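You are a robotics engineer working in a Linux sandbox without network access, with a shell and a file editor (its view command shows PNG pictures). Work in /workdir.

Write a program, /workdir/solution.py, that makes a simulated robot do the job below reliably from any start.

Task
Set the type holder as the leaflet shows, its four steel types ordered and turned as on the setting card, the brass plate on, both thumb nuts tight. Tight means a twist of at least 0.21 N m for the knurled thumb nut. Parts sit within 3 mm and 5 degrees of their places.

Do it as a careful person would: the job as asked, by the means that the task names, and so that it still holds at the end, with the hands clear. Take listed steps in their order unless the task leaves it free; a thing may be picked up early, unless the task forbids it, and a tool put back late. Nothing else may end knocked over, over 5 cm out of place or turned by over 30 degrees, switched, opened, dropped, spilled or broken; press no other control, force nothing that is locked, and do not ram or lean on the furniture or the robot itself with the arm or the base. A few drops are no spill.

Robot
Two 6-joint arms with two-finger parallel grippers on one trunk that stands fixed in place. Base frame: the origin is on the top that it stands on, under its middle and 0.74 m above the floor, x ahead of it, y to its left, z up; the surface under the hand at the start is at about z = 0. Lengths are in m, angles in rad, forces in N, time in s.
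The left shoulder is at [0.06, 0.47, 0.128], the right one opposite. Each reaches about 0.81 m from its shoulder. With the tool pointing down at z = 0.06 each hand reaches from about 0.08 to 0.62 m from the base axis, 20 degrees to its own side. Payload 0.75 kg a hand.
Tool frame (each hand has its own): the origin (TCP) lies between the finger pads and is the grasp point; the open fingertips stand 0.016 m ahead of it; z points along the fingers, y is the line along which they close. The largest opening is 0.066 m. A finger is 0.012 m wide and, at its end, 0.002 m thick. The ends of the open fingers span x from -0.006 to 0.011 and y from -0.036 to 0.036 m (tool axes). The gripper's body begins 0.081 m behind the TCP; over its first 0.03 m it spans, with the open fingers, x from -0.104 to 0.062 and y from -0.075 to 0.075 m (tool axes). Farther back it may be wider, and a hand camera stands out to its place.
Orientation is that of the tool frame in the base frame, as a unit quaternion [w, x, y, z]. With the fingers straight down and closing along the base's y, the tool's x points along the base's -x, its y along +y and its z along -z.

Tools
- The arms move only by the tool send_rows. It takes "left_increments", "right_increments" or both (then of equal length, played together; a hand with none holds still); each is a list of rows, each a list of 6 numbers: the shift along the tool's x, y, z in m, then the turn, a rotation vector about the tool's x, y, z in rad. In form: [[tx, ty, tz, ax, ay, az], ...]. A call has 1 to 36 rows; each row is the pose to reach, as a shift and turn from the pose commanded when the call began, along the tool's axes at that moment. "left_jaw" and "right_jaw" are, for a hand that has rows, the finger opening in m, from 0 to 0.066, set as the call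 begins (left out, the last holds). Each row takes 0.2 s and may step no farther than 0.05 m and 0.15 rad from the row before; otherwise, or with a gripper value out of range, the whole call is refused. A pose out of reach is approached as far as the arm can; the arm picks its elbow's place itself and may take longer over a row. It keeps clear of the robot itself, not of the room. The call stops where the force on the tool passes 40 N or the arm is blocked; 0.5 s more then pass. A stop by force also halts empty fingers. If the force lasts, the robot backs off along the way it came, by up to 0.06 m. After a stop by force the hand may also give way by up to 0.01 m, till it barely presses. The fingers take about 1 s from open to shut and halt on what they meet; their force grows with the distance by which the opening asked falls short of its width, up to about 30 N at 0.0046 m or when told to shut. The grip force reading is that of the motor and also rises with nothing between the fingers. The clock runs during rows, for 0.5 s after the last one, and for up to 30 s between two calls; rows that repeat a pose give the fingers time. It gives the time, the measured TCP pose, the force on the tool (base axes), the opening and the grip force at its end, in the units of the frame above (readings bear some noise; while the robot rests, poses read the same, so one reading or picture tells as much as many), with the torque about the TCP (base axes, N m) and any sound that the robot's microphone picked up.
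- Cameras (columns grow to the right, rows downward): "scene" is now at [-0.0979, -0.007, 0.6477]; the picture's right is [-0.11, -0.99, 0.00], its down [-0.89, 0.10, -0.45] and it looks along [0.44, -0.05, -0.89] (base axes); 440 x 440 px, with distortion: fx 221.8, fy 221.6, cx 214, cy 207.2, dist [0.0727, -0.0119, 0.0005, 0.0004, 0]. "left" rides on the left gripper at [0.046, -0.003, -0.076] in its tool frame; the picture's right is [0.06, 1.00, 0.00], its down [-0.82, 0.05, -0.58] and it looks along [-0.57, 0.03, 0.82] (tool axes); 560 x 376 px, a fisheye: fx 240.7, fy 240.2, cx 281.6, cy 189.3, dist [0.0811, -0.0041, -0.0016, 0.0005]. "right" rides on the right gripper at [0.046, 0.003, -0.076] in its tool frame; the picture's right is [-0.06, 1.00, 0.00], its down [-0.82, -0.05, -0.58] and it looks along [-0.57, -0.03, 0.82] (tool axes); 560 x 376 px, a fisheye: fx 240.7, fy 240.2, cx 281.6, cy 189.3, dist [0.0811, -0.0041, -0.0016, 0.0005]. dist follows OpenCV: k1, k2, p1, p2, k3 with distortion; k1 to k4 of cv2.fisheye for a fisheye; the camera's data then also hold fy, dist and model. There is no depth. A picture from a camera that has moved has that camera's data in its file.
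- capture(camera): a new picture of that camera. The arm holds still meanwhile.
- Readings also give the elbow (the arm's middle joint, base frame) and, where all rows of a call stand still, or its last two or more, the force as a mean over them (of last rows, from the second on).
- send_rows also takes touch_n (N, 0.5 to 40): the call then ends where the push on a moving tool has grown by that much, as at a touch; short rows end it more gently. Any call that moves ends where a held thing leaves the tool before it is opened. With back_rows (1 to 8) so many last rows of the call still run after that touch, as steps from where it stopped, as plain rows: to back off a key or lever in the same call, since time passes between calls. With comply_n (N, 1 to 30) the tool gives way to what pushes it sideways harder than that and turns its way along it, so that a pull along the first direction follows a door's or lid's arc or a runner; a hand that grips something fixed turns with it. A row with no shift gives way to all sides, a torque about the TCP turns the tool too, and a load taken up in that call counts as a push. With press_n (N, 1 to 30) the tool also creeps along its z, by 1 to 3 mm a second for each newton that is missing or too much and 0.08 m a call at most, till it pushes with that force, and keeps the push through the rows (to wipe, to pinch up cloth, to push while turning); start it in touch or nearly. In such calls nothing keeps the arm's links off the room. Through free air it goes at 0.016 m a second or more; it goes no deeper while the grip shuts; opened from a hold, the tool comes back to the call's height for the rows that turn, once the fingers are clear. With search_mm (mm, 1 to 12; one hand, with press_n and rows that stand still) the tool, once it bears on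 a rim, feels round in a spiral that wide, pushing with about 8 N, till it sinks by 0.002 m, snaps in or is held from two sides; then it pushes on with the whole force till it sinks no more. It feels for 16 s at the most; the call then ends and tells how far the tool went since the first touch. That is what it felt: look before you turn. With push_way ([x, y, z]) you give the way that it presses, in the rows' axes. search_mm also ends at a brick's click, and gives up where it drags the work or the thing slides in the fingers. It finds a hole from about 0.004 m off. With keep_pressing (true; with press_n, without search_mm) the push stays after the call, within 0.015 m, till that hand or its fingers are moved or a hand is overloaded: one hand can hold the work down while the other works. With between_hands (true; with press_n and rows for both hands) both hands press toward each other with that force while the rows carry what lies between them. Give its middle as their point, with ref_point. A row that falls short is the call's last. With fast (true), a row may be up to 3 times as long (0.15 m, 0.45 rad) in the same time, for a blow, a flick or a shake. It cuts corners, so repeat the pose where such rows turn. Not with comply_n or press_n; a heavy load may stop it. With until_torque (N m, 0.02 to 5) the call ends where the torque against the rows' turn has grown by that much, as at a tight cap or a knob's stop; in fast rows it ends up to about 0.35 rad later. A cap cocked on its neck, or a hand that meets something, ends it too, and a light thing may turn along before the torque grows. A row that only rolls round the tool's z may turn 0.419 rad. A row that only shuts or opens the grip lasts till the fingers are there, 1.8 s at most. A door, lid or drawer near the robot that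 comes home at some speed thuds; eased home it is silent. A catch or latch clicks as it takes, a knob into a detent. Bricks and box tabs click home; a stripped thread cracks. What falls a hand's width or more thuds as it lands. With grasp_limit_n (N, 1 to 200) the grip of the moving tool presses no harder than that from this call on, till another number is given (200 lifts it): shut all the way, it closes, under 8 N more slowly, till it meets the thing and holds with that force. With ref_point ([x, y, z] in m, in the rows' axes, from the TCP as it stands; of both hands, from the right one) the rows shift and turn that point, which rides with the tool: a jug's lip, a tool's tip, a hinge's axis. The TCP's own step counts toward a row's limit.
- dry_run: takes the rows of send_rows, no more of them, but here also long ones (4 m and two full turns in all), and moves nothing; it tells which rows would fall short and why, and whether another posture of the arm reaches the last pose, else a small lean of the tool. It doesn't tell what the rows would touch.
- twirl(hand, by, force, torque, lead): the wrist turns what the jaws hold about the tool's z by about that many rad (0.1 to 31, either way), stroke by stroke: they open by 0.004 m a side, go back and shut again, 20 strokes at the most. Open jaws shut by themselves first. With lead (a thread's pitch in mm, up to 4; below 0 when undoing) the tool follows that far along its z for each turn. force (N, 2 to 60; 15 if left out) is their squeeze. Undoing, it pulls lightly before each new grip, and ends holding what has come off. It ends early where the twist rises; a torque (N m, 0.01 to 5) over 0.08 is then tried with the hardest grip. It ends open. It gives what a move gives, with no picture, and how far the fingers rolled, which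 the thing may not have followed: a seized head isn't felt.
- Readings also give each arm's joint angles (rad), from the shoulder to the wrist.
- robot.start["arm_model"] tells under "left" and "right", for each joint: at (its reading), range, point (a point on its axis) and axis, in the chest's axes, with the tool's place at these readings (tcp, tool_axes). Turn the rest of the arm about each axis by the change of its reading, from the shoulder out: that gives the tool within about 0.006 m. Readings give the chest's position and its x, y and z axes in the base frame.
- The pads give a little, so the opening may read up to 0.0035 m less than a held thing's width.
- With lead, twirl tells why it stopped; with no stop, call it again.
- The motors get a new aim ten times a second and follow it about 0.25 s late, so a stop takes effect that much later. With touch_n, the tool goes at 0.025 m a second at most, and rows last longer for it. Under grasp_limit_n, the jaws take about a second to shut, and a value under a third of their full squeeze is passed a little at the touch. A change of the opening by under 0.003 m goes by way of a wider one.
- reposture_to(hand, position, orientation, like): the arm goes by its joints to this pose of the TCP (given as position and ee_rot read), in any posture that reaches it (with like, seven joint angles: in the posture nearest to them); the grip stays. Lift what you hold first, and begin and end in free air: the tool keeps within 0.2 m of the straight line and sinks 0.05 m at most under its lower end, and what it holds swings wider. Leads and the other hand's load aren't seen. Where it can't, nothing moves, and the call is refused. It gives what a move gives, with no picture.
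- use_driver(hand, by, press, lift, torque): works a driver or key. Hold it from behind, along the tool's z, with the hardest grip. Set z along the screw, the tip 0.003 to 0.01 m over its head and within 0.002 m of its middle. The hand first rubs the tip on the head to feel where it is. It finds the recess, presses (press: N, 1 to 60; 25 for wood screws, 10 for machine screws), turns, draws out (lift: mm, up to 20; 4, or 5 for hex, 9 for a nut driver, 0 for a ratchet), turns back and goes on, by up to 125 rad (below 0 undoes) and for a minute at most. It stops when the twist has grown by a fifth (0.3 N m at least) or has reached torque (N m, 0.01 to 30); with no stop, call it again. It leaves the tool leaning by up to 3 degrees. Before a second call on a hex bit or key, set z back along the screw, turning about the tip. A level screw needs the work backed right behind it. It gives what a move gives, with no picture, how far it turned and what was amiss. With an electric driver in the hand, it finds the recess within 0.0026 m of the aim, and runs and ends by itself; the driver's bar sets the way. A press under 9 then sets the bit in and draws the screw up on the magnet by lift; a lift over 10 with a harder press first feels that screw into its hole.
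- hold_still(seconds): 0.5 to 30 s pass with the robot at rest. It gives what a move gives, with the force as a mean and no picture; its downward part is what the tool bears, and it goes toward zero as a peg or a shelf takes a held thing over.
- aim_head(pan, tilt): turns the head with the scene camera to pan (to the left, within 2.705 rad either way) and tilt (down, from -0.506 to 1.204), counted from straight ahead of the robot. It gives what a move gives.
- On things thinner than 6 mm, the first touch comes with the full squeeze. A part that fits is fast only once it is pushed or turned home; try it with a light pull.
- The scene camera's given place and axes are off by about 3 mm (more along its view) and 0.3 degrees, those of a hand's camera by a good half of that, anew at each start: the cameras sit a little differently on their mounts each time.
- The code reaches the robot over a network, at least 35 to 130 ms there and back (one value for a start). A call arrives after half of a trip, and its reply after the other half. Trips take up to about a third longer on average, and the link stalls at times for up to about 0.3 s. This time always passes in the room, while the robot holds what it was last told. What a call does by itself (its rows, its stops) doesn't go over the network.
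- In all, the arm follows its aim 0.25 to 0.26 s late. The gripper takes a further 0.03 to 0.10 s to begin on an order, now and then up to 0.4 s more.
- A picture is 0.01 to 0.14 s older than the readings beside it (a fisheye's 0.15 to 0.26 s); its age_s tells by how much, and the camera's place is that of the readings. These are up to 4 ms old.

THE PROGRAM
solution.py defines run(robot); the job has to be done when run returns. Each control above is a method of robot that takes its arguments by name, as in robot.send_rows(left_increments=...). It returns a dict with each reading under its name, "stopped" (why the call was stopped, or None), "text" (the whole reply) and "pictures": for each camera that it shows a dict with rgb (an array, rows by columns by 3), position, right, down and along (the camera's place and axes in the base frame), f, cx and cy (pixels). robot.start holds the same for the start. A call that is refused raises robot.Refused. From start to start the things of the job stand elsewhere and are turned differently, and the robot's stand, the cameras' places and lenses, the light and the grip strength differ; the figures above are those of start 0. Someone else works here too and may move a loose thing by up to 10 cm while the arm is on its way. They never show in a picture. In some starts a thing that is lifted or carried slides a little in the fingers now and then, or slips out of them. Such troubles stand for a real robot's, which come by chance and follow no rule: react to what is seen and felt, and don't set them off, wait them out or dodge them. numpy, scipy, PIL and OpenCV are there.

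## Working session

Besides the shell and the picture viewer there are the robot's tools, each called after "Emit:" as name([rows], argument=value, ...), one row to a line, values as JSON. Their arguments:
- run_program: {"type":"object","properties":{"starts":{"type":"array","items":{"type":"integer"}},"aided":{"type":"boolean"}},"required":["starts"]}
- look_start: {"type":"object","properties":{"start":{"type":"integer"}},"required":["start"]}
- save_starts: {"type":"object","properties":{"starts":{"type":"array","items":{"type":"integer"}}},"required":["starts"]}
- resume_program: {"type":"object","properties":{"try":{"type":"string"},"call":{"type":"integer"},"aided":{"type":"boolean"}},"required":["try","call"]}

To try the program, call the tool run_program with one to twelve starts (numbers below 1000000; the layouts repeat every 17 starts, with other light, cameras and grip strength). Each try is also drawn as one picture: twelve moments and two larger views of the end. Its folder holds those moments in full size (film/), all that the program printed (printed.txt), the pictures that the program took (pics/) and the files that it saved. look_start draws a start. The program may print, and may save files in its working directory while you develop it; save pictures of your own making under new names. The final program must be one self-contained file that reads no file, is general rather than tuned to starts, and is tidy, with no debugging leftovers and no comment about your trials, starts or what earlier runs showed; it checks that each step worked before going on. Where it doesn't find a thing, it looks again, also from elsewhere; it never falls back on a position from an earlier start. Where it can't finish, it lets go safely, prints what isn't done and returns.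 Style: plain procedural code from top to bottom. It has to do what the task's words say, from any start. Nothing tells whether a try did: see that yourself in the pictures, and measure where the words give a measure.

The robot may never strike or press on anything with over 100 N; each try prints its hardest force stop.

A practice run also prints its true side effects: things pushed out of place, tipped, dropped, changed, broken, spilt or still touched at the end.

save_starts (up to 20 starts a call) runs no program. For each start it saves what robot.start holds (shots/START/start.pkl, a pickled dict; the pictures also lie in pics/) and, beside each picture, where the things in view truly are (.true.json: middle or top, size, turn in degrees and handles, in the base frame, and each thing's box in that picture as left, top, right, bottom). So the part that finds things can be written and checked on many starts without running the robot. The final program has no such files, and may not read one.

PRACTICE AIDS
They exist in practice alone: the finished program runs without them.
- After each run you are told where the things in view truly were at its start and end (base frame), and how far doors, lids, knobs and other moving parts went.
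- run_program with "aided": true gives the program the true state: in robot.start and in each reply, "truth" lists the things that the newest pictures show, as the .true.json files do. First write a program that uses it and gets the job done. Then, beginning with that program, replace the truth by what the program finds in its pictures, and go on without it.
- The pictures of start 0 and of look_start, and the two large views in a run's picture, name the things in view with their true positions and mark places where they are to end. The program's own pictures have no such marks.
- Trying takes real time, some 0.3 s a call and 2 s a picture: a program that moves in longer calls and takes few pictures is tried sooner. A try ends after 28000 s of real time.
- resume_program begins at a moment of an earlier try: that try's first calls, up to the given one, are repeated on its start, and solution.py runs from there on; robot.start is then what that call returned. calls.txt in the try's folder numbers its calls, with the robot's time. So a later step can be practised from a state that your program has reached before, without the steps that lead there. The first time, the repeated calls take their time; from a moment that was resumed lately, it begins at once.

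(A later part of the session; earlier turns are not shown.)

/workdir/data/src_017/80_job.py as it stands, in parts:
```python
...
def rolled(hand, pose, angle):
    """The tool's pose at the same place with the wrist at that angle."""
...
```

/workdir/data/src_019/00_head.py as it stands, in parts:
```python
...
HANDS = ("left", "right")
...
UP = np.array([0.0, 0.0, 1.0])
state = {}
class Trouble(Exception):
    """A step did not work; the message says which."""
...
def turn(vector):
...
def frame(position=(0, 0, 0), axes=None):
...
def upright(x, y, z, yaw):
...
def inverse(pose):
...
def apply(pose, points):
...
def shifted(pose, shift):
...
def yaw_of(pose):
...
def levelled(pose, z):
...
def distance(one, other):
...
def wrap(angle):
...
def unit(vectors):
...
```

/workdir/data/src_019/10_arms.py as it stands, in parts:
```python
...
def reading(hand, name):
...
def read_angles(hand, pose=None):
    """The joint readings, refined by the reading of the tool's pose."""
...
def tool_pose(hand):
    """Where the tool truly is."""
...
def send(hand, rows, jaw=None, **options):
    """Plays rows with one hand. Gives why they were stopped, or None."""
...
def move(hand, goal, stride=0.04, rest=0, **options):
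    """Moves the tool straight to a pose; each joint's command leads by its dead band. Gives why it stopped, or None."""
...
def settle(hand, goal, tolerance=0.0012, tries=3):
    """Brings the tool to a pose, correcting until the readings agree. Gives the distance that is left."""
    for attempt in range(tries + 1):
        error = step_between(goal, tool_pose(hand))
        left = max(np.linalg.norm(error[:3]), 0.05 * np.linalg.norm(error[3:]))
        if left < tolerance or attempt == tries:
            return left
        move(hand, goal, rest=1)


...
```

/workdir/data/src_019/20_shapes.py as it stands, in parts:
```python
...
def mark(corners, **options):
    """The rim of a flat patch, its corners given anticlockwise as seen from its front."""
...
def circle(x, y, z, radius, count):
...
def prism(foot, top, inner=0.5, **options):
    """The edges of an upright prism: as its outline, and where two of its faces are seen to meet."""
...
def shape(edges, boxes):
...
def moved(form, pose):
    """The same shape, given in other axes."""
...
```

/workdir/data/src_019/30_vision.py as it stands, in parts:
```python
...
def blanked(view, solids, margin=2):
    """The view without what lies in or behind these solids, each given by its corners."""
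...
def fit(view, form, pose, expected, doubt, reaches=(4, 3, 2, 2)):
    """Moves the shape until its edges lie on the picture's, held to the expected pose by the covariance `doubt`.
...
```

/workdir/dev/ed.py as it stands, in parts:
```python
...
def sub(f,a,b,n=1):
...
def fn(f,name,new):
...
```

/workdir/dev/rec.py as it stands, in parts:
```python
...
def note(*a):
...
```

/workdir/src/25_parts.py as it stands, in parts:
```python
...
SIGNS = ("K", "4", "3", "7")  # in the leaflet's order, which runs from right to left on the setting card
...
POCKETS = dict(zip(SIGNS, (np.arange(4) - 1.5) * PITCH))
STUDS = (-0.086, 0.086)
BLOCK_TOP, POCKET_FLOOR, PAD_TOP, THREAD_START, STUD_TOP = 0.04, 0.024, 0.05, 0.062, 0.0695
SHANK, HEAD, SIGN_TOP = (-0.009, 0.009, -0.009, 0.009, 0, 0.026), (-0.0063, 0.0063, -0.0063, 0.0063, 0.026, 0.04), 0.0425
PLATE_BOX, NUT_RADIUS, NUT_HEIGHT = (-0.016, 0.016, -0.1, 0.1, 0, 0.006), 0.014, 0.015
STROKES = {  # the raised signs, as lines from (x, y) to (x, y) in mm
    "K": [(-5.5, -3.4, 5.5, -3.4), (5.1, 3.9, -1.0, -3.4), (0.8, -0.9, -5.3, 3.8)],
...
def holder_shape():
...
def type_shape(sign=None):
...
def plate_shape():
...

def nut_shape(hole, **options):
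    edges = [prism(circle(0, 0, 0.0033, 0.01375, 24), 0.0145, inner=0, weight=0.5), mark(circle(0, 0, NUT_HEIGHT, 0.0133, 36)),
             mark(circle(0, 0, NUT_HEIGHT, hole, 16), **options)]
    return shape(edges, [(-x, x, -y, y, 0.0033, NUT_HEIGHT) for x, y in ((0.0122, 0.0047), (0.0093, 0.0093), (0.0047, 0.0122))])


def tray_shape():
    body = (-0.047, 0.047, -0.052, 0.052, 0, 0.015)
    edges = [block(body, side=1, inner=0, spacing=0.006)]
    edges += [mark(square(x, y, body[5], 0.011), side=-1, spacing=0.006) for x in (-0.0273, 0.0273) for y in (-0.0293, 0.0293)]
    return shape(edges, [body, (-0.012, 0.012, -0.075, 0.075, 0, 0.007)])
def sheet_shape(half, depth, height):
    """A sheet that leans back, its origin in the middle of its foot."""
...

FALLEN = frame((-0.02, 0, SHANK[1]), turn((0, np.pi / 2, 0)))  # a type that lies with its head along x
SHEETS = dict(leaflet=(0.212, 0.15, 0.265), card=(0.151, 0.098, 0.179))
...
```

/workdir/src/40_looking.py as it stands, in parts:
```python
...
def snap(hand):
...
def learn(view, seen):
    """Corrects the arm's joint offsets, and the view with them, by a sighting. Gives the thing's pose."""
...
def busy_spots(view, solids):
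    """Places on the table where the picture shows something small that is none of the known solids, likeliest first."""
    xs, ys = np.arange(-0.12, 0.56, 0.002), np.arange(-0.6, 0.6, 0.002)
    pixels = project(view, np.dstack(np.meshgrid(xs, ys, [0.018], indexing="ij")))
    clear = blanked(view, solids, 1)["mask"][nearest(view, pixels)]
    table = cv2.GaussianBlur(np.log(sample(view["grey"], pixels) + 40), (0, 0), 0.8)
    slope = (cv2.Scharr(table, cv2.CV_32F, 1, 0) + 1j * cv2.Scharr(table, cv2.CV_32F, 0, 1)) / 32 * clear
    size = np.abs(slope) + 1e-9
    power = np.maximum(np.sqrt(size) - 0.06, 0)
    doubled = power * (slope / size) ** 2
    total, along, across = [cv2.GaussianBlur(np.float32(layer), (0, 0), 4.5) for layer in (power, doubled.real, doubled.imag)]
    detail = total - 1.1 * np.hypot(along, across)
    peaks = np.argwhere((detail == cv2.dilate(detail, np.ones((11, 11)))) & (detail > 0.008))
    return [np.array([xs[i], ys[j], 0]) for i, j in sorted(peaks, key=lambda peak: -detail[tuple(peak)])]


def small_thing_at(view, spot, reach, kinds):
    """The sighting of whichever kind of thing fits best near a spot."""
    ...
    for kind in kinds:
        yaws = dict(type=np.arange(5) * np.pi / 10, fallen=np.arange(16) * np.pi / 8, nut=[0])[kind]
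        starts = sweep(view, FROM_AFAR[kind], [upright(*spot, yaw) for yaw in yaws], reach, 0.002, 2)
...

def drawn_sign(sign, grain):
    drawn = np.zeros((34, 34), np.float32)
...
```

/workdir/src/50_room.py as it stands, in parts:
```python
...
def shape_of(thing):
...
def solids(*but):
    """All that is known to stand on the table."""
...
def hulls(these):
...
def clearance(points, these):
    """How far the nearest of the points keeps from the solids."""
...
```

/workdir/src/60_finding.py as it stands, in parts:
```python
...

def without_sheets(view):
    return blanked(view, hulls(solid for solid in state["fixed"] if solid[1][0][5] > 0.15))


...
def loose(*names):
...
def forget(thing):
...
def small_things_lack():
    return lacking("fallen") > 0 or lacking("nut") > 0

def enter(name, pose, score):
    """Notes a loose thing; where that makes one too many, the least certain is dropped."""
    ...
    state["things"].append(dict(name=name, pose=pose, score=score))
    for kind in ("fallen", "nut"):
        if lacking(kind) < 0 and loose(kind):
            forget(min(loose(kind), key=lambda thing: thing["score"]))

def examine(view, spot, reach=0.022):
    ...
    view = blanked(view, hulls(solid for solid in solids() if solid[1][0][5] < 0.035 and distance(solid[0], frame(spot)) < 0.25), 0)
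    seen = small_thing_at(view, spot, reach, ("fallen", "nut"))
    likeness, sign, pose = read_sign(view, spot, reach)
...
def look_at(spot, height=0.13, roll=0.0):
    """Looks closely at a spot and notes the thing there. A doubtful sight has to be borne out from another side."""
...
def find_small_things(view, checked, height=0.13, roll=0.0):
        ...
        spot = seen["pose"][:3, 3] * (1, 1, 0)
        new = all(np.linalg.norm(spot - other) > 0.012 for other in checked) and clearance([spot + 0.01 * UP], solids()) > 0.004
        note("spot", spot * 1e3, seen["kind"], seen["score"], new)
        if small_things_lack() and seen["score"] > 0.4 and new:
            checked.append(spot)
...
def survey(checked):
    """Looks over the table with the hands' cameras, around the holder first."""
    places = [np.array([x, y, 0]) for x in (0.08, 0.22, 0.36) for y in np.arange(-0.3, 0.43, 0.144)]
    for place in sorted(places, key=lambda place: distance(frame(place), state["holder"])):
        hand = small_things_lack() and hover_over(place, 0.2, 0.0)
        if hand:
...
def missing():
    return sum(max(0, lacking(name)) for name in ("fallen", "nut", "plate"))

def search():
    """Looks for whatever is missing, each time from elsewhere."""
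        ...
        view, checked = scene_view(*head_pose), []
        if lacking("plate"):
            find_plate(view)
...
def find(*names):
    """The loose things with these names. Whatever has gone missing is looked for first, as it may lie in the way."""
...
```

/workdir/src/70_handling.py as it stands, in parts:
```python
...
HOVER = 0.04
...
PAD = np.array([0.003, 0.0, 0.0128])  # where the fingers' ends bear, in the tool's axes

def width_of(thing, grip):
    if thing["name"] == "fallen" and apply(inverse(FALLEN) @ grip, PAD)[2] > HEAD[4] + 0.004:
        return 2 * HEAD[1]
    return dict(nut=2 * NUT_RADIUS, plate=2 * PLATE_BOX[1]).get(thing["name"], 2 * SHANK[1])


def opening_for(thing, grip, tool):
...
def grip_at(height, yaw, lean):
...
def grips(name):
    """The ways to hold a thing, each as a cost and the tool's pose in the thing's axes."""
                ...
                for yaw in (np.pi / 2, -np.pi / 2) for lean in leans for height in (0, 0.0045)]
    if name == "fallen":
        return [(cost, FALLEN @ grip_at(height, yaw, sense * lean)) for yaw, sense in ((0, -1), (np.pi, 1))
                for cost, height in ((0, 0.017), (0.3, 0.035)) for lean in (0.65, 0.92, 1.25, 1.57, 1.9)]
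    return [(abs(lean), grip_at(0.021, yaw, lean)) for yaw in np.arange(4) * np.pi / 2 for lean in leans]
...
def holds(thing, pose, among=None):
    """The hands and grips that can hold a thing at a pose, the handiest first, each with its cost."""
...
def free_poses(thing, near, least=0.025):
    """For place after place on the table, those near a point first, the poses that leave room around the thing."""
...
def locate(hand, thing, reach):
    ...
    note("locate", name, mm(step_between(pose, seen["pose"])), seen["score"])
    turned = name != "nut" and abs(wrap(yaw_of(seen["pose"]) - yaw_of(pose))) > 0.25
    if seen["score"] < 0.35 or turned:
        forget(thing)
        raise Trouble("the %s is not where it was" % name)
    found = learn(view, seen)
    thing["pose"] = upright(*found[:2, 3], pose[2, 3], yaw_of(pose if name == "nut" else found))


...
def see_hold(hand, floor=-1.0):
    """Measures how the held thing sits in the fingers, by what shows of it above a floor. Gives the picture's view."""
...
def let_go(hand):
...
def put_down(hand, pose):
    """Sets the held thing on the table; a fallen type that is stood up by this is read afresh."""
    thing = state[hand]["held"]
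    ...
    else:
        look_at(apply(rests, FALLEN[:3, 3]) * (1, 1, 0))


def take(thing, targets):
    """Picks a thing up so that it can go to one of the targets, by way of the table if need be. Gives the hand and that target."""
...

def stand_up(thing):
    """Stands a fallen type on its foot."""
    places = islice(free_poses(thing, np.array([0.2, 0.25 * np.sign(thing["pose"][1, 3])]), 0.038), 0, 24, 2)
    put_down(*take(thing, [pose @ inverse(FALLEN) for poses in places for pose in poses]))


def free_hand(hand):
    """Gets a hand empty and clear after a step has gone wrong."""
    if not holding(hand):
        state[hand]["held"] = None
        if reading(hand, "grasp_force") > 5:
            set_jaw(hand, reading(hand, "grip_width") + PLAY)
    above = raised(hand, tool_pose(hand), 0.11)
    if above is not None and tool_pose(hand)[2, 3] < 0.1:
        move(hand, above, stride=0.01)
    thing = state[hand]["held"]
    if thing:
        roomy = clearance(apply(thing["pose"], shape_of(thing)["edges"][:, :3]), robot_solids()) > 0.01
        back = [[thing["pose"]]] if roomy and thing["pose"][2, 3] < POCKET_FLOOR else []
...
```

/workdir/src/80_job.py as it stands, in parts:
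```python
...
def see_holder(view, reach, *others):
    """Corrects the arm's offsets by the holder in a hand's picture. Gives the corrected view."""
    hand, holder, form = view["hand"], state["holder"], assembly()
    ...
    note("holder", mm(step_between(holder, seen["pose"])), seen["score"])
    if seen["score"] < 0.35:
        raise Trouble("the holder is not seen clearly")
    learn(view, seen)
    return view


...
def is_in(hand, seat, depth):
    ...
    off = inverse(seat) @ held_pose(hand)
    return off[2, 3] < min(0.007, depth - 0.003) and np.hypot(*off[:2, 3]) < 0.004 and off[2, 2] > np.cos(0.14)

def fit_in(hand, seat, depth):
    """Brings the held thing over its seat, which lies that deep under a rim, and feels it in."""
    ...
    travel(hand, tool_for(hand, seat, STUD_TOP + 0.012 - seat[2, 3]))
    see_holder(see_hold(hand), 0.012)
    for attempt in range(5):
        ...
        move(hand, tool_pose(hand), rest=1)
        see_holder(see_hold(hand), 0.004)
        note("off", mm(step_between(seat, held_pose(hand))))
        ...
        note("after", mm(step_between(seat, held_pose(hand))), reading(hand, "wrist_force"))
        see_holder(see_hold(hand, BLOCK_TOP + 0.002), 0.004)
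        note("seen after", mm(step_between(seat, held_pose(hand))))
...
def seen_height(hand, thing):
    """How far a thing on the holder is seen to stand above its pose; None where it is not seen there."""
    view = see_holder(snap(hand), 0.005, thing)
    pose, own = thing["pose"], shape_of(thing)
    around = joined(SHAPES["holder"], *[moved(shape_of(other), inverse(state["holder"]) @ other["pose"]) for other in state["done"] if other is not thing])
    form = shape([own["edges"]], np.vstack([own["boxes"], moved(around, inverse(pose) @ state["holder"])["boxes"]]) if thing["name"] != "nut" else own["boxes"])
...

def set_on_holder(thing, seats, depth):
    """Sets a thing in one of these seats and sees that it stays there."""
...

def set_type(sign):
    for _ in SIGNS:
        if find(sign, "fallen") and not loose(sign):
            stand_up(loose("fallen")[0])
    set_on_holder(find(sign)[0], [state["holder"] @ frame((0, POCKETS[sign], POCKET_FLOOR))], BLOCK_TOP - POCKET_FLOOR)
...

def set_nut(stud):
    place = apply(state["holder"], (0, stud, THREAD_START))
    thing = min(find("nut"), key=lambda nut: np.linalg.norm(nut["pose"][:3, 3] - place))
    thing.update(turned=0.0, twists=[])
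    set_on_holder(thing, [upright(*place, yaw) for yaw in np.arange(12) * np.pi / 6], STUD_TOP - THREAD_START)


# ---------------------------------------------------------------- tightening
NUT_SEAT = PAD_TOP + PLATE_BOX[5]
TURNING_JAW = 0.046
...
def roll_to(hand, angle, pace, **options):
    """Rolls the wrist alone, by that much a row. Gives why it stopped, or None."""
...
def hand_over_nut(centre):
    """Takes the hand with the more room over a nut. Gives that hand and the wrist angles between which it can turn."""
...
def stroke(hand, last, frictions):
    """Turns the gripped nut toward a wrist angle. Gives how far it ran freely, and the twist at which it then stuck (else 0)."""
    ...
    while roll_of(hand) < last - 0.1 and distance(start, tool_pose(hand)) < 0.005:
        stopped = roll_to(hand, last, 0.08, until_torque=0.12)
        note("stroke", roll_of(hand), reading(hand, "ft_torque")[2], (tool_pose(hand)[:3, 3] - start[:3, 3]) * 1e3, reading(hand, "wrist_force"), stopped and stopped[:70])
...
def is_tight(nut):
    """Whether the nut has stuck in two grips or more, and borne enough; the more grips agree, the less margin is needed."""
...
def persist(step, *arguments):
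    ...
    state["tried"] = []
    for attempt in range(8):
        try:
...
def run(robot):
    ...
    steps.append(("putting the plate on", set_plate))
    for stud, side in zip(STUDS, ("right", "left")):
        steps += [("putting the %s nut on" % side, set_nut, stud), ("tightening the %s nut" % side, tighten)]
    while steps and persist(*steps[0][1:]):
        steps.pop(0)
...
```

```bash
cd /workdir; cat > /tmp/e3.py <<'E'
exec(open('/workdir/dev/ed.py').read())
# shapes
sub('25_parts.py','''PLATE_BOX, NUT_RADIUS, NUT_HEIGHT = (-0.016, 0.016, -0.1, 0.1, 0, 0.006), 0.014, 0.015
''','''PLATE_BOX = (-0.016, 0.016, -0.1, 0.1, 0, 0.006)
NUT_RADIUS, NUT_HEIGHT, COLLAR_RADIUS, COLLAR_HEIGHT = 0.014, 0.015, 0.0089, 0.0034
''')
fn('25_parts.py','nut_shape','''
def nut_shape(hole, **options):
    edges = [prism(circle(0, 0, COLLAR_HEIGHT, 0.01375, 24), 0.0145, inner=0, weight=0.5),
             prism(circle(0, 0, 0, COLLAR_RADIUS, 16), COLLAR_HEIGHT, inner=0, weight=0.5),
             mark(circle(0, 0, NUT_HEIGHT, 0.0133, 36)), mark(circle(0, 0, NUT_HEIGHT, hole, 16), **options),
             mark(circle(0, 0, COLLAR_HEIGHT, 0.0136, 36)[::-1]), mark(circle(0, 0, 0, COLLAR_RADIUS, 24)[::-1]),
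             mark(circle(0, 0, 0, hole, 16)[::-1], **options)]
    body = [(-x, x, -y, y, COLLAR_HEIGHT, NUT_HEIGHT) for x, y in ((0.0122, 0.0047), (0.0093, 0.0093), (0.0047, 0.0122))]
    return shape(edges, body + [(-0.006, 0.006, -0.006, 0.006, 0, COLLAR_HEIGHT)])
''')
s=open('/workdir/src/25_parts.py').read()
s=s[:s.index('FALLEN = ')]+'''# A type may have fallen; a nut may be tipped on its rim, or overturned. A quarter turn stands the fallen type and
# the tipped nut up, and tips the overturned nut. LYING holds the axes after that turn, given in those before it.
LYING = {name: frame(origin, turn((0, np.pi / 2, 0)))
         for name, origin in dict(fallen=(-0.02, 0, SHANK[1]), tipped=(-0.006, 0, 0.0135), overturned=(-0.0135, 0, 0.009)).items()}
TYPES, NUTS = SIGNS + ("fallen",), ("nut", "tipped", "overturned")
SHEETS = dict(leaflet=(0.212, 0.15, 0.265), card=(0.151, 0.098, 0.179))
SHAPES = dict(holder=holder_shape(), tray=tray_shape(), plate=plate_shape(), nut=nut_shape(0.00415, weight=1.5), type=type_shape())
SHAPES.update({sign: type_shape(sign) for sign in SIGNS})
SHAPES.update({name: sheet_shape(*size) for name, size in SHEETS.items()})
SHAPES.update(fallen=moved(SHAPES["type"], LYING["fallen"]), tipped=moved(SHAPES["nut"], LYING["tipped"]),
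              overturned=moved(SHAPES["nut"], LYING["overturned"] @ LYING["tipped"]),
              collar=shape([mark(circle(0, 0, NUT_HEIGHT, COLLAR_RADIUS, 32))], []))
FROM_AFAR = dict(SHAPES, nut=nut_shape(0.0033, side=-1, weight=2.5))  # the nut's dark bore shows better than its chamfer


'''
open('/workdir/src/25_parts.py','w').write(s)
# looking
sub('40_looking.py','''        yaws = dict(type=np.arange(5) * np.pi / 10, fallen=np.arange(16) * np.pi / 8, nut=[0])[kind]''','''        yaws = dict(type=np.arange(5) * np.pi / 10, nut=[0]).get(kind, np.arange(16) * np.pi / 8)''')
sub('40_looking.py','''    """Places on the table where the picture shows something small that is none of the known solids, likeliest first."""
    xs, ys = np.arange(-0.12, 0.56, 0.002), np.arange(-0.6, 0.6, 0.002)
''','''    """Places around the holder where the picture shows something small that is none of the known solids, likeliest first."""
    xs, ys = state["holder"][0, 3] + np.arange(-0.3, 0.29, 0.002), state["holder"][1, 3] + np.arange(-0.53, 0.53, 0.002)
''')
sub('40_looking.py','''def drawn_sign(''','''def shows_collar(view, pose):
    """Whether a nut that is seen from close by has its collar on top."""
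    starts = [pose @ frame((x, y, 0)) for x, y in ((0, 0), (0.002, 0), (-0.002, 0), (0, 0.002), (0, -0.002))]
    score = max(fit(view, SHAPES["collar"], start, pose, np.diag([0.0015, 0.0015] + [0.001] * 4) ** 2, (3, 2))[1] for start in starts)
    note("collar", score)
    return score > 0.34


def drawn_sign(''')
# finding
sub('60_finding.py','''def without_sheets(view):
    return blanked(view, hulls(solid for solid in state["fixed"] if solid[1][0][5] > 0.15))
''','''def tall_solids():
    return [solid for solid in state["fixed"] if solid[1][0][5] > 0.15]


def without_sheets(view):
    return blanked(view, hulls(tall_solids()))
''')
fn('60_finding.py','lacking','''
def lacking(names):
    """How many of the types, the nuts or the plate are not accounted for."""
    number = {TYPES: len(SIGNS), NUTS: len(STUDS)}.get(names, 1)
    return number - sum(thing["name"] in names for thing in state["things"] + state["done"])
''')
sub('60_finding.py','''    return lacking("fallen") > 0 or lacking("nut") > 0''','''    return lacking(TYPES) > 0 or lacking(NUTS) > 0''')
sub('60_finding.py','''    for kind in ("fallen", "nut"):
        if lacking(kind) < 0 and loose(kind):
            forget(min(loose(kind), key=lambda thing: thing["score"]))''','''    for names in (TYPES, NUTS):
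        if lacking(names) < 0 and loose(*names):
            forget(min(loose(*names), key=lambda thing: thing["score"] + (thing["name"] in SIGNS)))''')
sub('60_finding.py','reach, ("fallen", "nut"))','reach, ("fallen", "nut", "tipped"))')
sub('60_finding.py','''lacking(name)) for name in ("fallen", "nut", "plate"))''','''lacking(names)) for names in (TYPES, NUTS, ("plate",)))''')
sub('60_finding.py','''        if lacking("plate"):''','''        if lacking(("plate",)):''')
sub('60_finding.py','''        new = all(np.linalg.norm(spot - other) > 0.012 for other in checked) and clearance([spot + 0.01 * UP], solids()) > 0.004
        note("spot", spot * 1e3, seen["kind"], seen["score"], new)
        if small_things_lack() and seen["score"] > 0.4 and new:''','''        free = clearance([spot + 0.01 * UP], solids()) > 0.004 and clearance([spot + 0.01 * UP], tall_solids()) > 0.025
        note("spot", spot * 1e3, seen["kind"], seen["score"], free)
        if small_things_lack() and seen["score"] > 0.4 and free and all(np.linalg.norm(spot - other) > 0.012 for other in checked):''')
sub('60_finding.py','''    places = [np.array([x, y, 0]) for x in (0.08, 0.22, 0.36) for y in np.arange(-0.3, 0.43, 0.144)]
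    for place in sorted(places, key=lambda place: distance(frame(place), state["holder"])):
''','''    for offset in sorted(((x, y, 0) for x in (-0.13, 0, 0.13) for y in np.arange(-0.35, 0.36, 0.14)), key=np.linalg.norm):
        place = apply(state["holder"], offset)
''')
# handling
fn('70_handling.py','width_of','''
def width_of(thing, grip):
    if thing["name"] == "fallen" and apply(inverse(LYING["fallen"]) @ grip, PAD)[2] > HEAD[4] + 0.004:
        return 2 * HEAD[1]
    return 2 * (NUT_RADIUS if thing["name"] in NUTS else SHANK[1] if thing["name"] in TYPES else PLATE_BOX[1])
''')
sub('70_handling.py','''    if name == "fallen":
        return [(cost, FALLEN @ grip_at(height, yaw, sense * lean)) for yaw, sense in ((0, -1), (np.pi, 1))
                for cost, height in ((0, 0.017), (0.3, 0.035)) for lean in (0.65, 0.92, 1.25, 1.57, 1.9)]''','''    if name in LYING:
        heights = dict(fallen=(0.017, 0.035), tipped=(0.0095,), overturned=(0.0135,))[name]
        return [(cost, LYING[name] @ grip_at(height, yaw, sense * lean)) for yaw, sense in ((0, -1), (np.pi, 1))
                for cost, height in zip((0, 0.3), heights) for lean in (0.65, 0.92, 1.25, 1.57, 1.9)]''')
sub('70_handling.py','''    turned = name != "nut" and abs(wrap(yaw_of(seen["pose"]) - yaw_of(pose))) > 0.25
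    if seen["score"] < 0.35 or turned:
        forget(thing)
        raise Trouble("the %s is not where it was" % name)
    found = learn(view, seen)
    thing["pose"] = upright(*found[:2, 3], pose[2, 3], yaw_of(pose if name == "nut" else found))
''','''    is_round = name in ("nut", "overturned")
    if seen["score"] < 0.35 or not is_round and abs(wrap(yaw_of(seen["pose"]) - yaw_of(pose))) > 0.25:
        forget(thing)
        raise Trouble("the %s is not where it was" % name)
    found = learn(view, seen)
    thing["pose"] = upright(*found[:2, 3], pose[2, 3], yaw_of(pose if is_round else found))
    if name == "nut" and reach < 0.01 and shows_collar(view, found):
        thing["name"] = "overturned"
        raise Trouble("the nut lies upside down")
''')
sub('70_handling.py','''; a fallen type that is stood up by this is read afresh."""''','''; what is stood up by this is looked at afresh."""''')
sub('70_handling.py','''    else:
        look_at(apply(rests, FALLEN[:3, 3]) * (1, 1, 0))''','''    elif thing["name"] == "overturned":
        enter("tipped", levelled(rests @ LYING["overturned"], 0), thing["score"])
    else:
        look_at(apply(rests, LYING[thing["name"]][:3, 3]) * (1, 1, 0))''')
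fn('70_handling.py','stand_up','''
def stand_up(thing):
    """Gives a lying thing the quarter turn toward standing."""
    if thing["name"] == "overturned":
        poses = [thing["pose"] @ upright(0, 0, 0, yaw) for yaw in np.arange(8) * np.pi / 4]
        leaning = [(cost, hand, grip) for hand in HANDS for cost, grip in grips("overturned") if grip[2, 2] > -0.9]
        thing["pose"] = min(poses, key=lambda pose: min((hold[0] for hold in holds(thing, pose, leaning)), default=np.inf))
    places = islice(free_poses(thing, np.array([0.2, 0.25 * np.sign(thing["pose"][1, 3])]), 0.038), 0, 24, 2)
    put_down(*take(thing, [pose @ inverse(LYING[thing["name"]]) for poses in places for pose in poses]))


def standing(name, *lying):
    """The loose things of that name; while there is none, those that lie are stood up."""
    for _ in SIGNS:
        if find(name, *lying) and not loose(name):
            stand_up(loose(*lying)[0])
    return find(name)
''')
# job
sub('80_job.py','''    """Corrects the arm's offsets by the holder in a hand's picture. Gives the corrected view."""''','''    """Corrects the arm's offsets, and the view, by the holder in a hand's picture. Tells whether the holder was seen."""''')
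sub('80_job.py','''    if seen["score"] < 0.35:
        raise Trouble("the holder is not seen clearly")
    learn(view, seen)
    return view
''','''    if seen["score"] > 0.35:
        learn(view, seen)
    return seen["score"] > 0.35


def see_hold_and_holder(hand, reach, floor=-1.0):
    if not see_holder(see_hold(hand, floor), reach):
        raise Trouble("the holder is not seen clearly")
''')
sub('80_job.py','see_holder(see_hold(hand), 0.012)','see_hold_and_holder(hand, 0.012)')
sub('80_job.py','see_holder(see_hold(hand), 0.004)','see_hold_and_holder(hand, 0.004)')
sub('80_job.py','see_holder(see_hold(hand, BLOCK_TOP + 0.002), 0.004)','see_hold_and_holder(hand, 0.004, BLOCK_TOP + 0.002)')
sub('80_job.py','np.hypot(*off[:2, 3]) < 0.004','np.hypot(*off[:2, 3]) < 0.007')
sub('80_job.py','''    view = see_holder(snap(hand), 0.005, thing)
    pose, own = thing["pose"], shape_of(thing)
''','''    view, pose, own = snap(hand), thing["pose"], shape_of(thing)
    if not see_holder(view, 0.008, thing):
        return None
''')
fn('80_job.py','set_on_holder','''
def set_on_holder(thing, seats, depth, play=0.0045):
    """Sets a thing in one of these seats and sees that it stays there; where the picture doesn't show it, the table is searched."""
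    hand, seat = take(thing, seats)
    fit_in(hand, seat, depth)
    let_go(hand)
    thing["pose"] = seat
    height, absent = seen_height(hand, thing), missing()
    if height is None:
        search()
    elif height > play:
        state["things"].append(dict(thing, pose=shifted(seat, height * UP)))
    if missing() < absent:
        raise Trouble("the %s does not sit in its place" % thing["name"])
    state["done"].append(thing)
    state["unfound"] = min(state["unfound"], missing())
''')
fn('80_job.py','set_type','''
def set_type(sign):
    set_on_holder(standing(sign, "fallen")[0], [state["holder"] @ frame((0, POCKETS[sign], POCKET_FLOOR))], BLOCK_TOP - POCKET_FLOOR)
''')
fn('80_job.py','set_nut','''
def set_nut(stud):
    place = apply(state["holder"], (0, stud, THREAD_START))
    thing = min(standing(*NUTS), key=lambda nut: np.linalg.norm(nut["pose"][:3, 3] - place))
    thing.update(stud=stud, turned=0.0, twists=[])
    set_on_holder(thing, [upright(*place, yaw) for yaw in np.arange(12) * np.pi / 6], STUD_TOP - THREAD_START, 0.007)
''')
fn('80_job.py','tighten','''
def tighten(nut):
    """Runs a nut down its stud, stroke by stroke, until it holds the twist. Each free stroke centres the hand on the stud."""
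    centre = np.r_[nut["pose"][:2, 3], NUT_SEAT + 0.023]
    hand, first, last = hand_over_nut(centre)
    note("rolls", hand, first, last)
    if last - first < 0.7:
        raise Trouble("there is no room to turn the nut")
    move(hand, frame(centre + 0.015 * UP, tool_pose(hand)[:3, :3]), rest=2)
    seen = seen_height(hand, nut) is not None
    frictions, stuck = [0.1], 0
    for _ in range(int(60 / (last - first)) + 3):
        if roll_to(hand, first, 0.3):
            raise Trouble("the open fingers met something")
        settle(hand, rolled(hand, centre + 0.015 * UP, first), 0.004, 1)
        settle(hand, rolled(hand, centre, first), 0.0015, 2)
        width = set_jaw(hand, 0.0)
        if not -0.0045 < width - 2 * NUT_RADIUS < 0.0015:
            if width < NUT_RADIUS and not seen:
                state["done"].pop()
            raise Trouble("the fingers did not close on the nut")
        ran, twist = stroke(hand, last, frictions)
        if not twist:
            note("centre", (tool_pose(hand)[:3, 3] - centre) * 1e3)
            centre[:2] += 0.6 * np.clip(tool_pose(hand)[:2, 3] - centre[:2], -0.006, 0.006)
        nut["turned"] += ran
        nut["twists"] = nut["twists"] * int(ran < 1.0) + [twist] * int(twist > 0)
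        stuck += twist > 0
        set_jaw(hand, TURNING_JAW)
        move(hand, frame(centre + 0.012 * UP, tool_pose(hand)[:3, :3]), stride=0.01)
        if is_tight(nut) or stuck > 3:
            break
    move(hand, frame(centre + HOVER * UP, tool_pose(hand)[:3, :3]), stride=0.01, rest=2)
    note("tightened", is_tight(nut), nut["turned"], np.array(nut["twists"]) * 100)
    nut["pose"] = levelled(nut["pose"], NUT_SEAT)
    height = seen_height(hand, nut) if is_tight(nut) else None
    if height is None or height > (0.006 if nut["turned"] > 32 else 0.002):
        raise Trouble("the nut is not tight on the plate")


def screw_on(stud):
    if state["done"][-1].get("stud") != stud:
        set_nut(stud)
        state["tried"] = []
    tighten(state["done"][-1])
''')
sub('80_job.py','until_torque=0.12','until_torque=0.1')
sub('80_job.py','''    for stud, side in zip(STUDS, ("right", "left")):
        steps += [("putting the %s nut on" % side, set_nut, stud), ("tightening the %s nut" % side, tighten)]
''','''    steps += [("screwing the %s nut on tight" % side, screw_on, stud) for stud, side in zip(STUDS, ("right", "left"))]
''')
sub('80_job.py','for attempt in range(8):','for attempt in range(10):')
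# arms
sub('10_arms.py','''        if left < tolerance or attempt == tries:
            return left''','''        blocked = np.dot(reading(hand, "wrist_force"), unit(tool_pose(hand)[:3, 3] - goal[:3, 3])) > 17
        if left < tolerance or attempt == tries or blocked:
            return left''')
fn('10_arms.py','set_jaw','''
def set_jaw(hand, opening):
    """Opens or shuts the fingers, which may pull the arm off its command. Gives their opening."""
    before = read_angles(hand)
    send(hand, np.zeros((2, 6)), opening)
    state[hand]["lead"] = state[hand]["lead"] + before - read_angles(hand)
    return reading(hand, "grip_width")
''')
E
python3 /tmp/e3.py; grep -n "FALLEN" src/*; tail -c 200 src/10_arms.py | cat -A | tail -4; grep -n "lead" src/80_job.py
```

```text
    state[hand]["lead"] = state[hand]["lead"] + before - read_angles(hand)$
    return reading(hand, "grip_width")$
$
$
134:    lead = np.clip(state[hand]["lead"] + before - read_angles(hand), -1.5 * DEAD_BAND, 1.5 * DEAD_BAND)
135:    state[hand]["lead"] = np.r_[lead[:5], 0] * (not stopped)
```

```bash
cd /workdir && ls && wc -l src/* && cat build.sh && cat src/00_head* src/10_arms*
```

```text
__pycache__
build.sh
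data
dev
pics
runs
shots
solution.py
src
start0
v
   83 src/00_head.py
  171 src/10_arms.py
   75 src/20_shapes.py
  108 src/25_parts.py
  159 src/30_vision.py
  151 src/40_looking.py
  200 src/50_room.py
  212 src/60_finding.py
  304 src/70_handling.py
  307 src/80_job.py
 1770 total
#!/bin/sh
# dev: with notes and a log; final: without
cd /workdir
if [ "$1" = final ]; then cat src/*.py | grep -v '^ *note(' > solution.py; else cat src/*.py dev/rec.py $2 > solution.py; fi
python3 -m py_compile solution.py
"""Sets the type holder: four steel types, the brass plate and two thumb nuts."""
from functools import lru_cache
from itertools import chain, islice

import cv2
import numpy as np
from scipy.spatial.transform import Rotation

HANDS = ("left", "right")
DOWN = np.diag([-1.0, 1.0, -1.0])
UP = np.array([0.0, 0.0, 1.0])
state = {}


class Trouble(Exception):
    """A step did not work; the message says which."""


# ---------------------------------------------------------------- poses

def turn(vector):
    return cv2.Rodrigues(np.array(vector, float))[0]


def turn_of(matrix):
    return Rotation.from_matrix(matrix).as_rotvec()


def frame(position=(0, 0, 0), axes=None):
    pose = np.eye(4)
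    pose[:3, 3] = position
    if axes is not None:
        pose[:3, :3] = axes
    return pose


def upright(x, y, z, yaw):
    return frame((x, y, z), turn((0, 0, yaw)))


def inverse(pose):
    return frame(-pose[:3, :3].T @ pose[:3, 3], pose[:3, :3].T)


def apply(pose, points):
    return np.asarray(points, float) @ pose[:3, :3].T + pose[:3, 3]


def shifted(pose, shift):
    return frame(pose[:3, 3] + shift, pose[:3, :3])


def nudged(pose, step):
    """The pose after a shift and turn along its own axes."""
    return pose @ frame(step[:3], turn(step[3:]))


def step_between(start, end):
    relative = inverse(start) @ end
    return np.r_[relative[:3, 3], turn_of(relative[:3, :3])]


def yaw_of(pose):
    return np.arctan2(pose[1, 0] - pose[0, 1], pose[0, 0] + pose[1, 1])


def levelled(pose, z):
    return upright(pose[0, 3], pose[1, 3], z, yaw_of(pose))


def distance(one, other):
    return np.linalg.norm(one[:3, 3] - other[:3, 3])


def wrap(angle):
    return (angle + np.pi) % (2 * np.pi) - np.pi


def unit(vectors):
    vectors = np.asarray(vectors, float)
    return vectors / np.maximum(np.linalg.norm(vectors, axis=-1, keepdims=True), 1e-12)


# ---------------------------------------------------------------- arms

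JOINTS = [0, 1, 3, 4, 5, 6]
DEAD_BAND = np.array([0.0047, 0.0115, 0.0075, 0.003, 0.0015, 0.0055])
SMALLEST_STEP = np.array([0.0012, 0.002, 0.003, 0.003, 0.003, 0.003])


def set_up_arm(hand):
    """Notes the arm's joints. Their true angles differ from the readings by offsets that the pictures will tell."""
    start = state["robot"].start
    model, chest = start["arm_model"][hand], np.array(start["chest position"])
    axes = Rotation.from_matrix(np.array(model["tool_axes"]).T).as_matrix()
    state[hand] = dict(
        at=np.array(model["at"])[JOINTS], range=np.array(model["range"])[JOINTS],
        point=np.array(model["point"])[JOINTS] + chest, axis=unit(np.array(model["axis"])[JOINTS]),
        tool=frame(np.array(model["tcp"]) + chest, axes), lead=np.zeros(6),
        offset=np.zeros(6), doubt=np.diag([0.01, 0.02, 0.03, 0.04, 0.05, 0.05]) ** 2, held=None)


def forward(hand, angles):
    """Tool pose and Jacobian at these joint angles."""
    arm = state[hand]
    pose, axes, points = np.eye(4), [], []
    for axis, point, angle in zip(arm["axis"], arm["point"], angles - arm["at"]):
        axes.append(pose[:3, :3] @ axis)
        points.append(apply(pose, point))
        matrix = turn(axis * angle)
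        pose = pose @ frame(point - matrix @ point, matrix)
    pose = pose @ arm["tool"]
    return pose, np.c_[np.cross(axes, pose[:3, 3] - points), axes].T


def solve(hand, goal, angles=None):
    """Joint angles that give the pose, or None where there are none."""
    arm = state[hand]
    fresh = angles is None
    if fresh:
        wrist = goal[:3, 3] - 0.2 * goal[:3, 2] - arm["point"][0]
        waist = np.arctan2(wrist[1], wrist[0]) * np.sign(arm["axis"][0][2])
        angles = np.array([waist, 0.2, 1.4, 0.0, 1.5, 0.0])
        roll = turn_of(forward(hand, angles)[0][:3, :3].T @ goal[:3, :3])[2]
        angles[5] = roll * np.sign(arm["axis"][5] @ arm["tool"][:3, 2])
    for _ in range(25):
        pose, jacobian = forward(hand, angles)
        error = np.r_[goal[:3, 3] - pose[:3, 3], turn_of(goal[:3, :3] @ pose[:3, :3].T)]
        if np.abs(error).max() < 1e-5:
            return np.r_[angles[:5], wrap(angles[5])] if fresh else angles
        step = np.linalg.solve(jacobian.T @ jacobian + 1e-6 * np.eye(6), jacobian.T @ error)
        angles = angles + step * min(1.0, 0.5 / np.abs(step).max())
    return None


def elbow_at(hand, angles):
    arm = state[hand]
    point = arm["point"][2]
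    for i in (1, 0):
        point = arm["point"][i] + turn(arm["axis"][i] * (angles[i] - arm["at"][i])) @ (point - arm["point"][i])
    return point


def reading(hand, name):
    return state["reply"][hand + "_" + name]


def read_pose(hand):
    w, x, y, z = reading(hand, "ee_rot")
    return frame(reading(hand, "position"), Rotation.from_quat([x, y, z, w]).as_matrix())


def read_angles(hand, pose=None):
    """The joint readings, refined by the reading of the tool's pose."""
    angles = np.array(reading(hand, "joint angles"))[JOINTS]
    refined = solve(hand, read_pose(hand) if pose is None else pose, angles)
    return angles if refined is None or np.abs(refined - angles).max() > 0.05 else refined


def roll_in(hand, angles):
    """The wrist's angle in a posture, counted clockwise as seen from above."""
    arm = state[hand]
    return angles[5] * np.sign(arm["axis"][5] @ arm["tool"][:3, 2])


def tool_pose(hand):
    """Where the tool truly is."""
    return forward(hand, read_angles(hand) + state[hand]["offset"])[0]


def path_between(hand, start, end, fractions):
    """Poses on a straight line between two postures; the wrist rolls the way that stays within its range."""
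    first, last = forward(hand, start)[0][:3, 3], forward(hand, end)[0][:3, 3]
    shoulder = state[hand]["point"][0]
    poses = []
    for s in fractions:
        pose = forward(hand, start + s * (end - start))[0]
        position = first + s * (last - first)
        a, b = position - shoulder, pose[:3, 3] - shoulder
        swing = wrap(np.arctan2(a[1], a[0]) - np.arctan2(b[1], b[0]))
        poses.append(frame(position, turn((0, 0, swing)) @ pose[:3, :3]))
    return poses


def rows_to(command, poses):
    """The rows that lead from the commanded pose through these poses; their turns run on past half a circle."""
    rows = [np.zeros(6)]
    for pose in poses:
        row = step_between(command, pose)
        other = row[3:] - 2 * np.pi * unit(row[3:])
        if np.linalg.norm(other - rows[-1][3:]) < np.linalg.norm(row[3:] - rows[-1][3:]):
            row[3:] = other
        rows.append(row)
    return [row.tolist() for row in rows[1:]]


def send(hand, rows, jaw=None, **options):
    """Plays rows with one hand. Gives why they were stopped, or None."""
    options[hand + "_increments"] = np.array(rows, float).tolist()
    if jaw is not None:
        options[hand + "_jaw"] = float(jaw)
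    try:
        state["reply"] = state["robot"].send_rows(**options)
    except state["robot"].Refused as refusal:
        raise Trouble("a move was refused (%s)" % refusal)
    return state["reply"]["stopped"]


def move(hand, goal, stride=0.04, rest=0, **options):
    """Moves the tool straight to a pose; each joint's command leads by its dead band. Gives why it stopped, or None."""
    arm = state[hand]
    now, end = read_angles(hand), solve(hand, goal)
    if end is None:
        raise Trouble("a pose is out of the %s arm's reach" % hand)
    end = end - arm["offset"]
    lead = np.where(np.abs(end - now) > SMALLEST_STEP, np.sign(end - now) * DEAD_BAND, arm["lead"])
    fractions = np.linspace(0, 1, 13)
    poses = path_between(hand, now + lead, end + lead, fractions)
    steps = np.array([step_between(a, b) for a, b in zip(poses, poses[1:])])
    cost = np.maximum(np.linalg.norm(steps[:, :3], axis=1) / stride, np.linalg.norm(steps[:, 3:], axis=1) / 0.11) + 1e-9
    marks = np.linspace(0, cost.sum(), int(cost.sum()) + 2)
    poses = path_between(hand, now + lead, end + lead, np.interp(marks, np.r_[0, np.cumsum(cost)], fractions))
    poses = poses[int(cost.sum() < 0.5):] + poses[-1:] * rest
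    command, stopped = forward(hand, now + arm["lead"])[0], None
    while poses and not stopped:
        part, poses = poses[:26], poses[26:]
        stopped = send(hand, rows_to(command, part), **options)
        command = part[-1]
    after = read_angles(hand)
    slack, at_rim = np.clip(end + lead - after, -2 * DEAD_BAND, 2 * DEAD_BAND), np.sign(after - now) * DEAD_BAND
    share = np.interp(np.abs(after - now), [0.002, 0.004, 0.03], [0, 0.5, 1])
    arm["lead"] = slack + share * (at_rim - slack)
    return stopped


def settle(hand, goal, tolerance=0.0012, tries=3):
    """Brings the tool to a pose, correcting until the readings agree. Gives the distance that is left."""
    for attempt in range(tries + 1):
        error = step_between(goal, tool_pose(hand))
        left = max(np.linalg.norm(error[:3]), 0.05 * np.linalg.norm(error[3:]))
        blocked = np.dot(reading(hand, "wrist_force"), unit(tool_pose(hand)[:3, 3] - goal[:3, 3])) > 17
        if left < tolerance or attempt == tries or blocked:
            return left
        move(hand, goal, rest=1)


def set_jaw(hand, opening):
    """Opens or shuts the fingers, which may pull the arm off its command. Gives their opening."""
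    before = read_angles(hand)
    send(hand, np.zeros((2, 6)), opening)
    state[hand]["lead"] = state[hand]["lead"] + before - read_angles(hand)
    return reading(hand, "grip_width")
```

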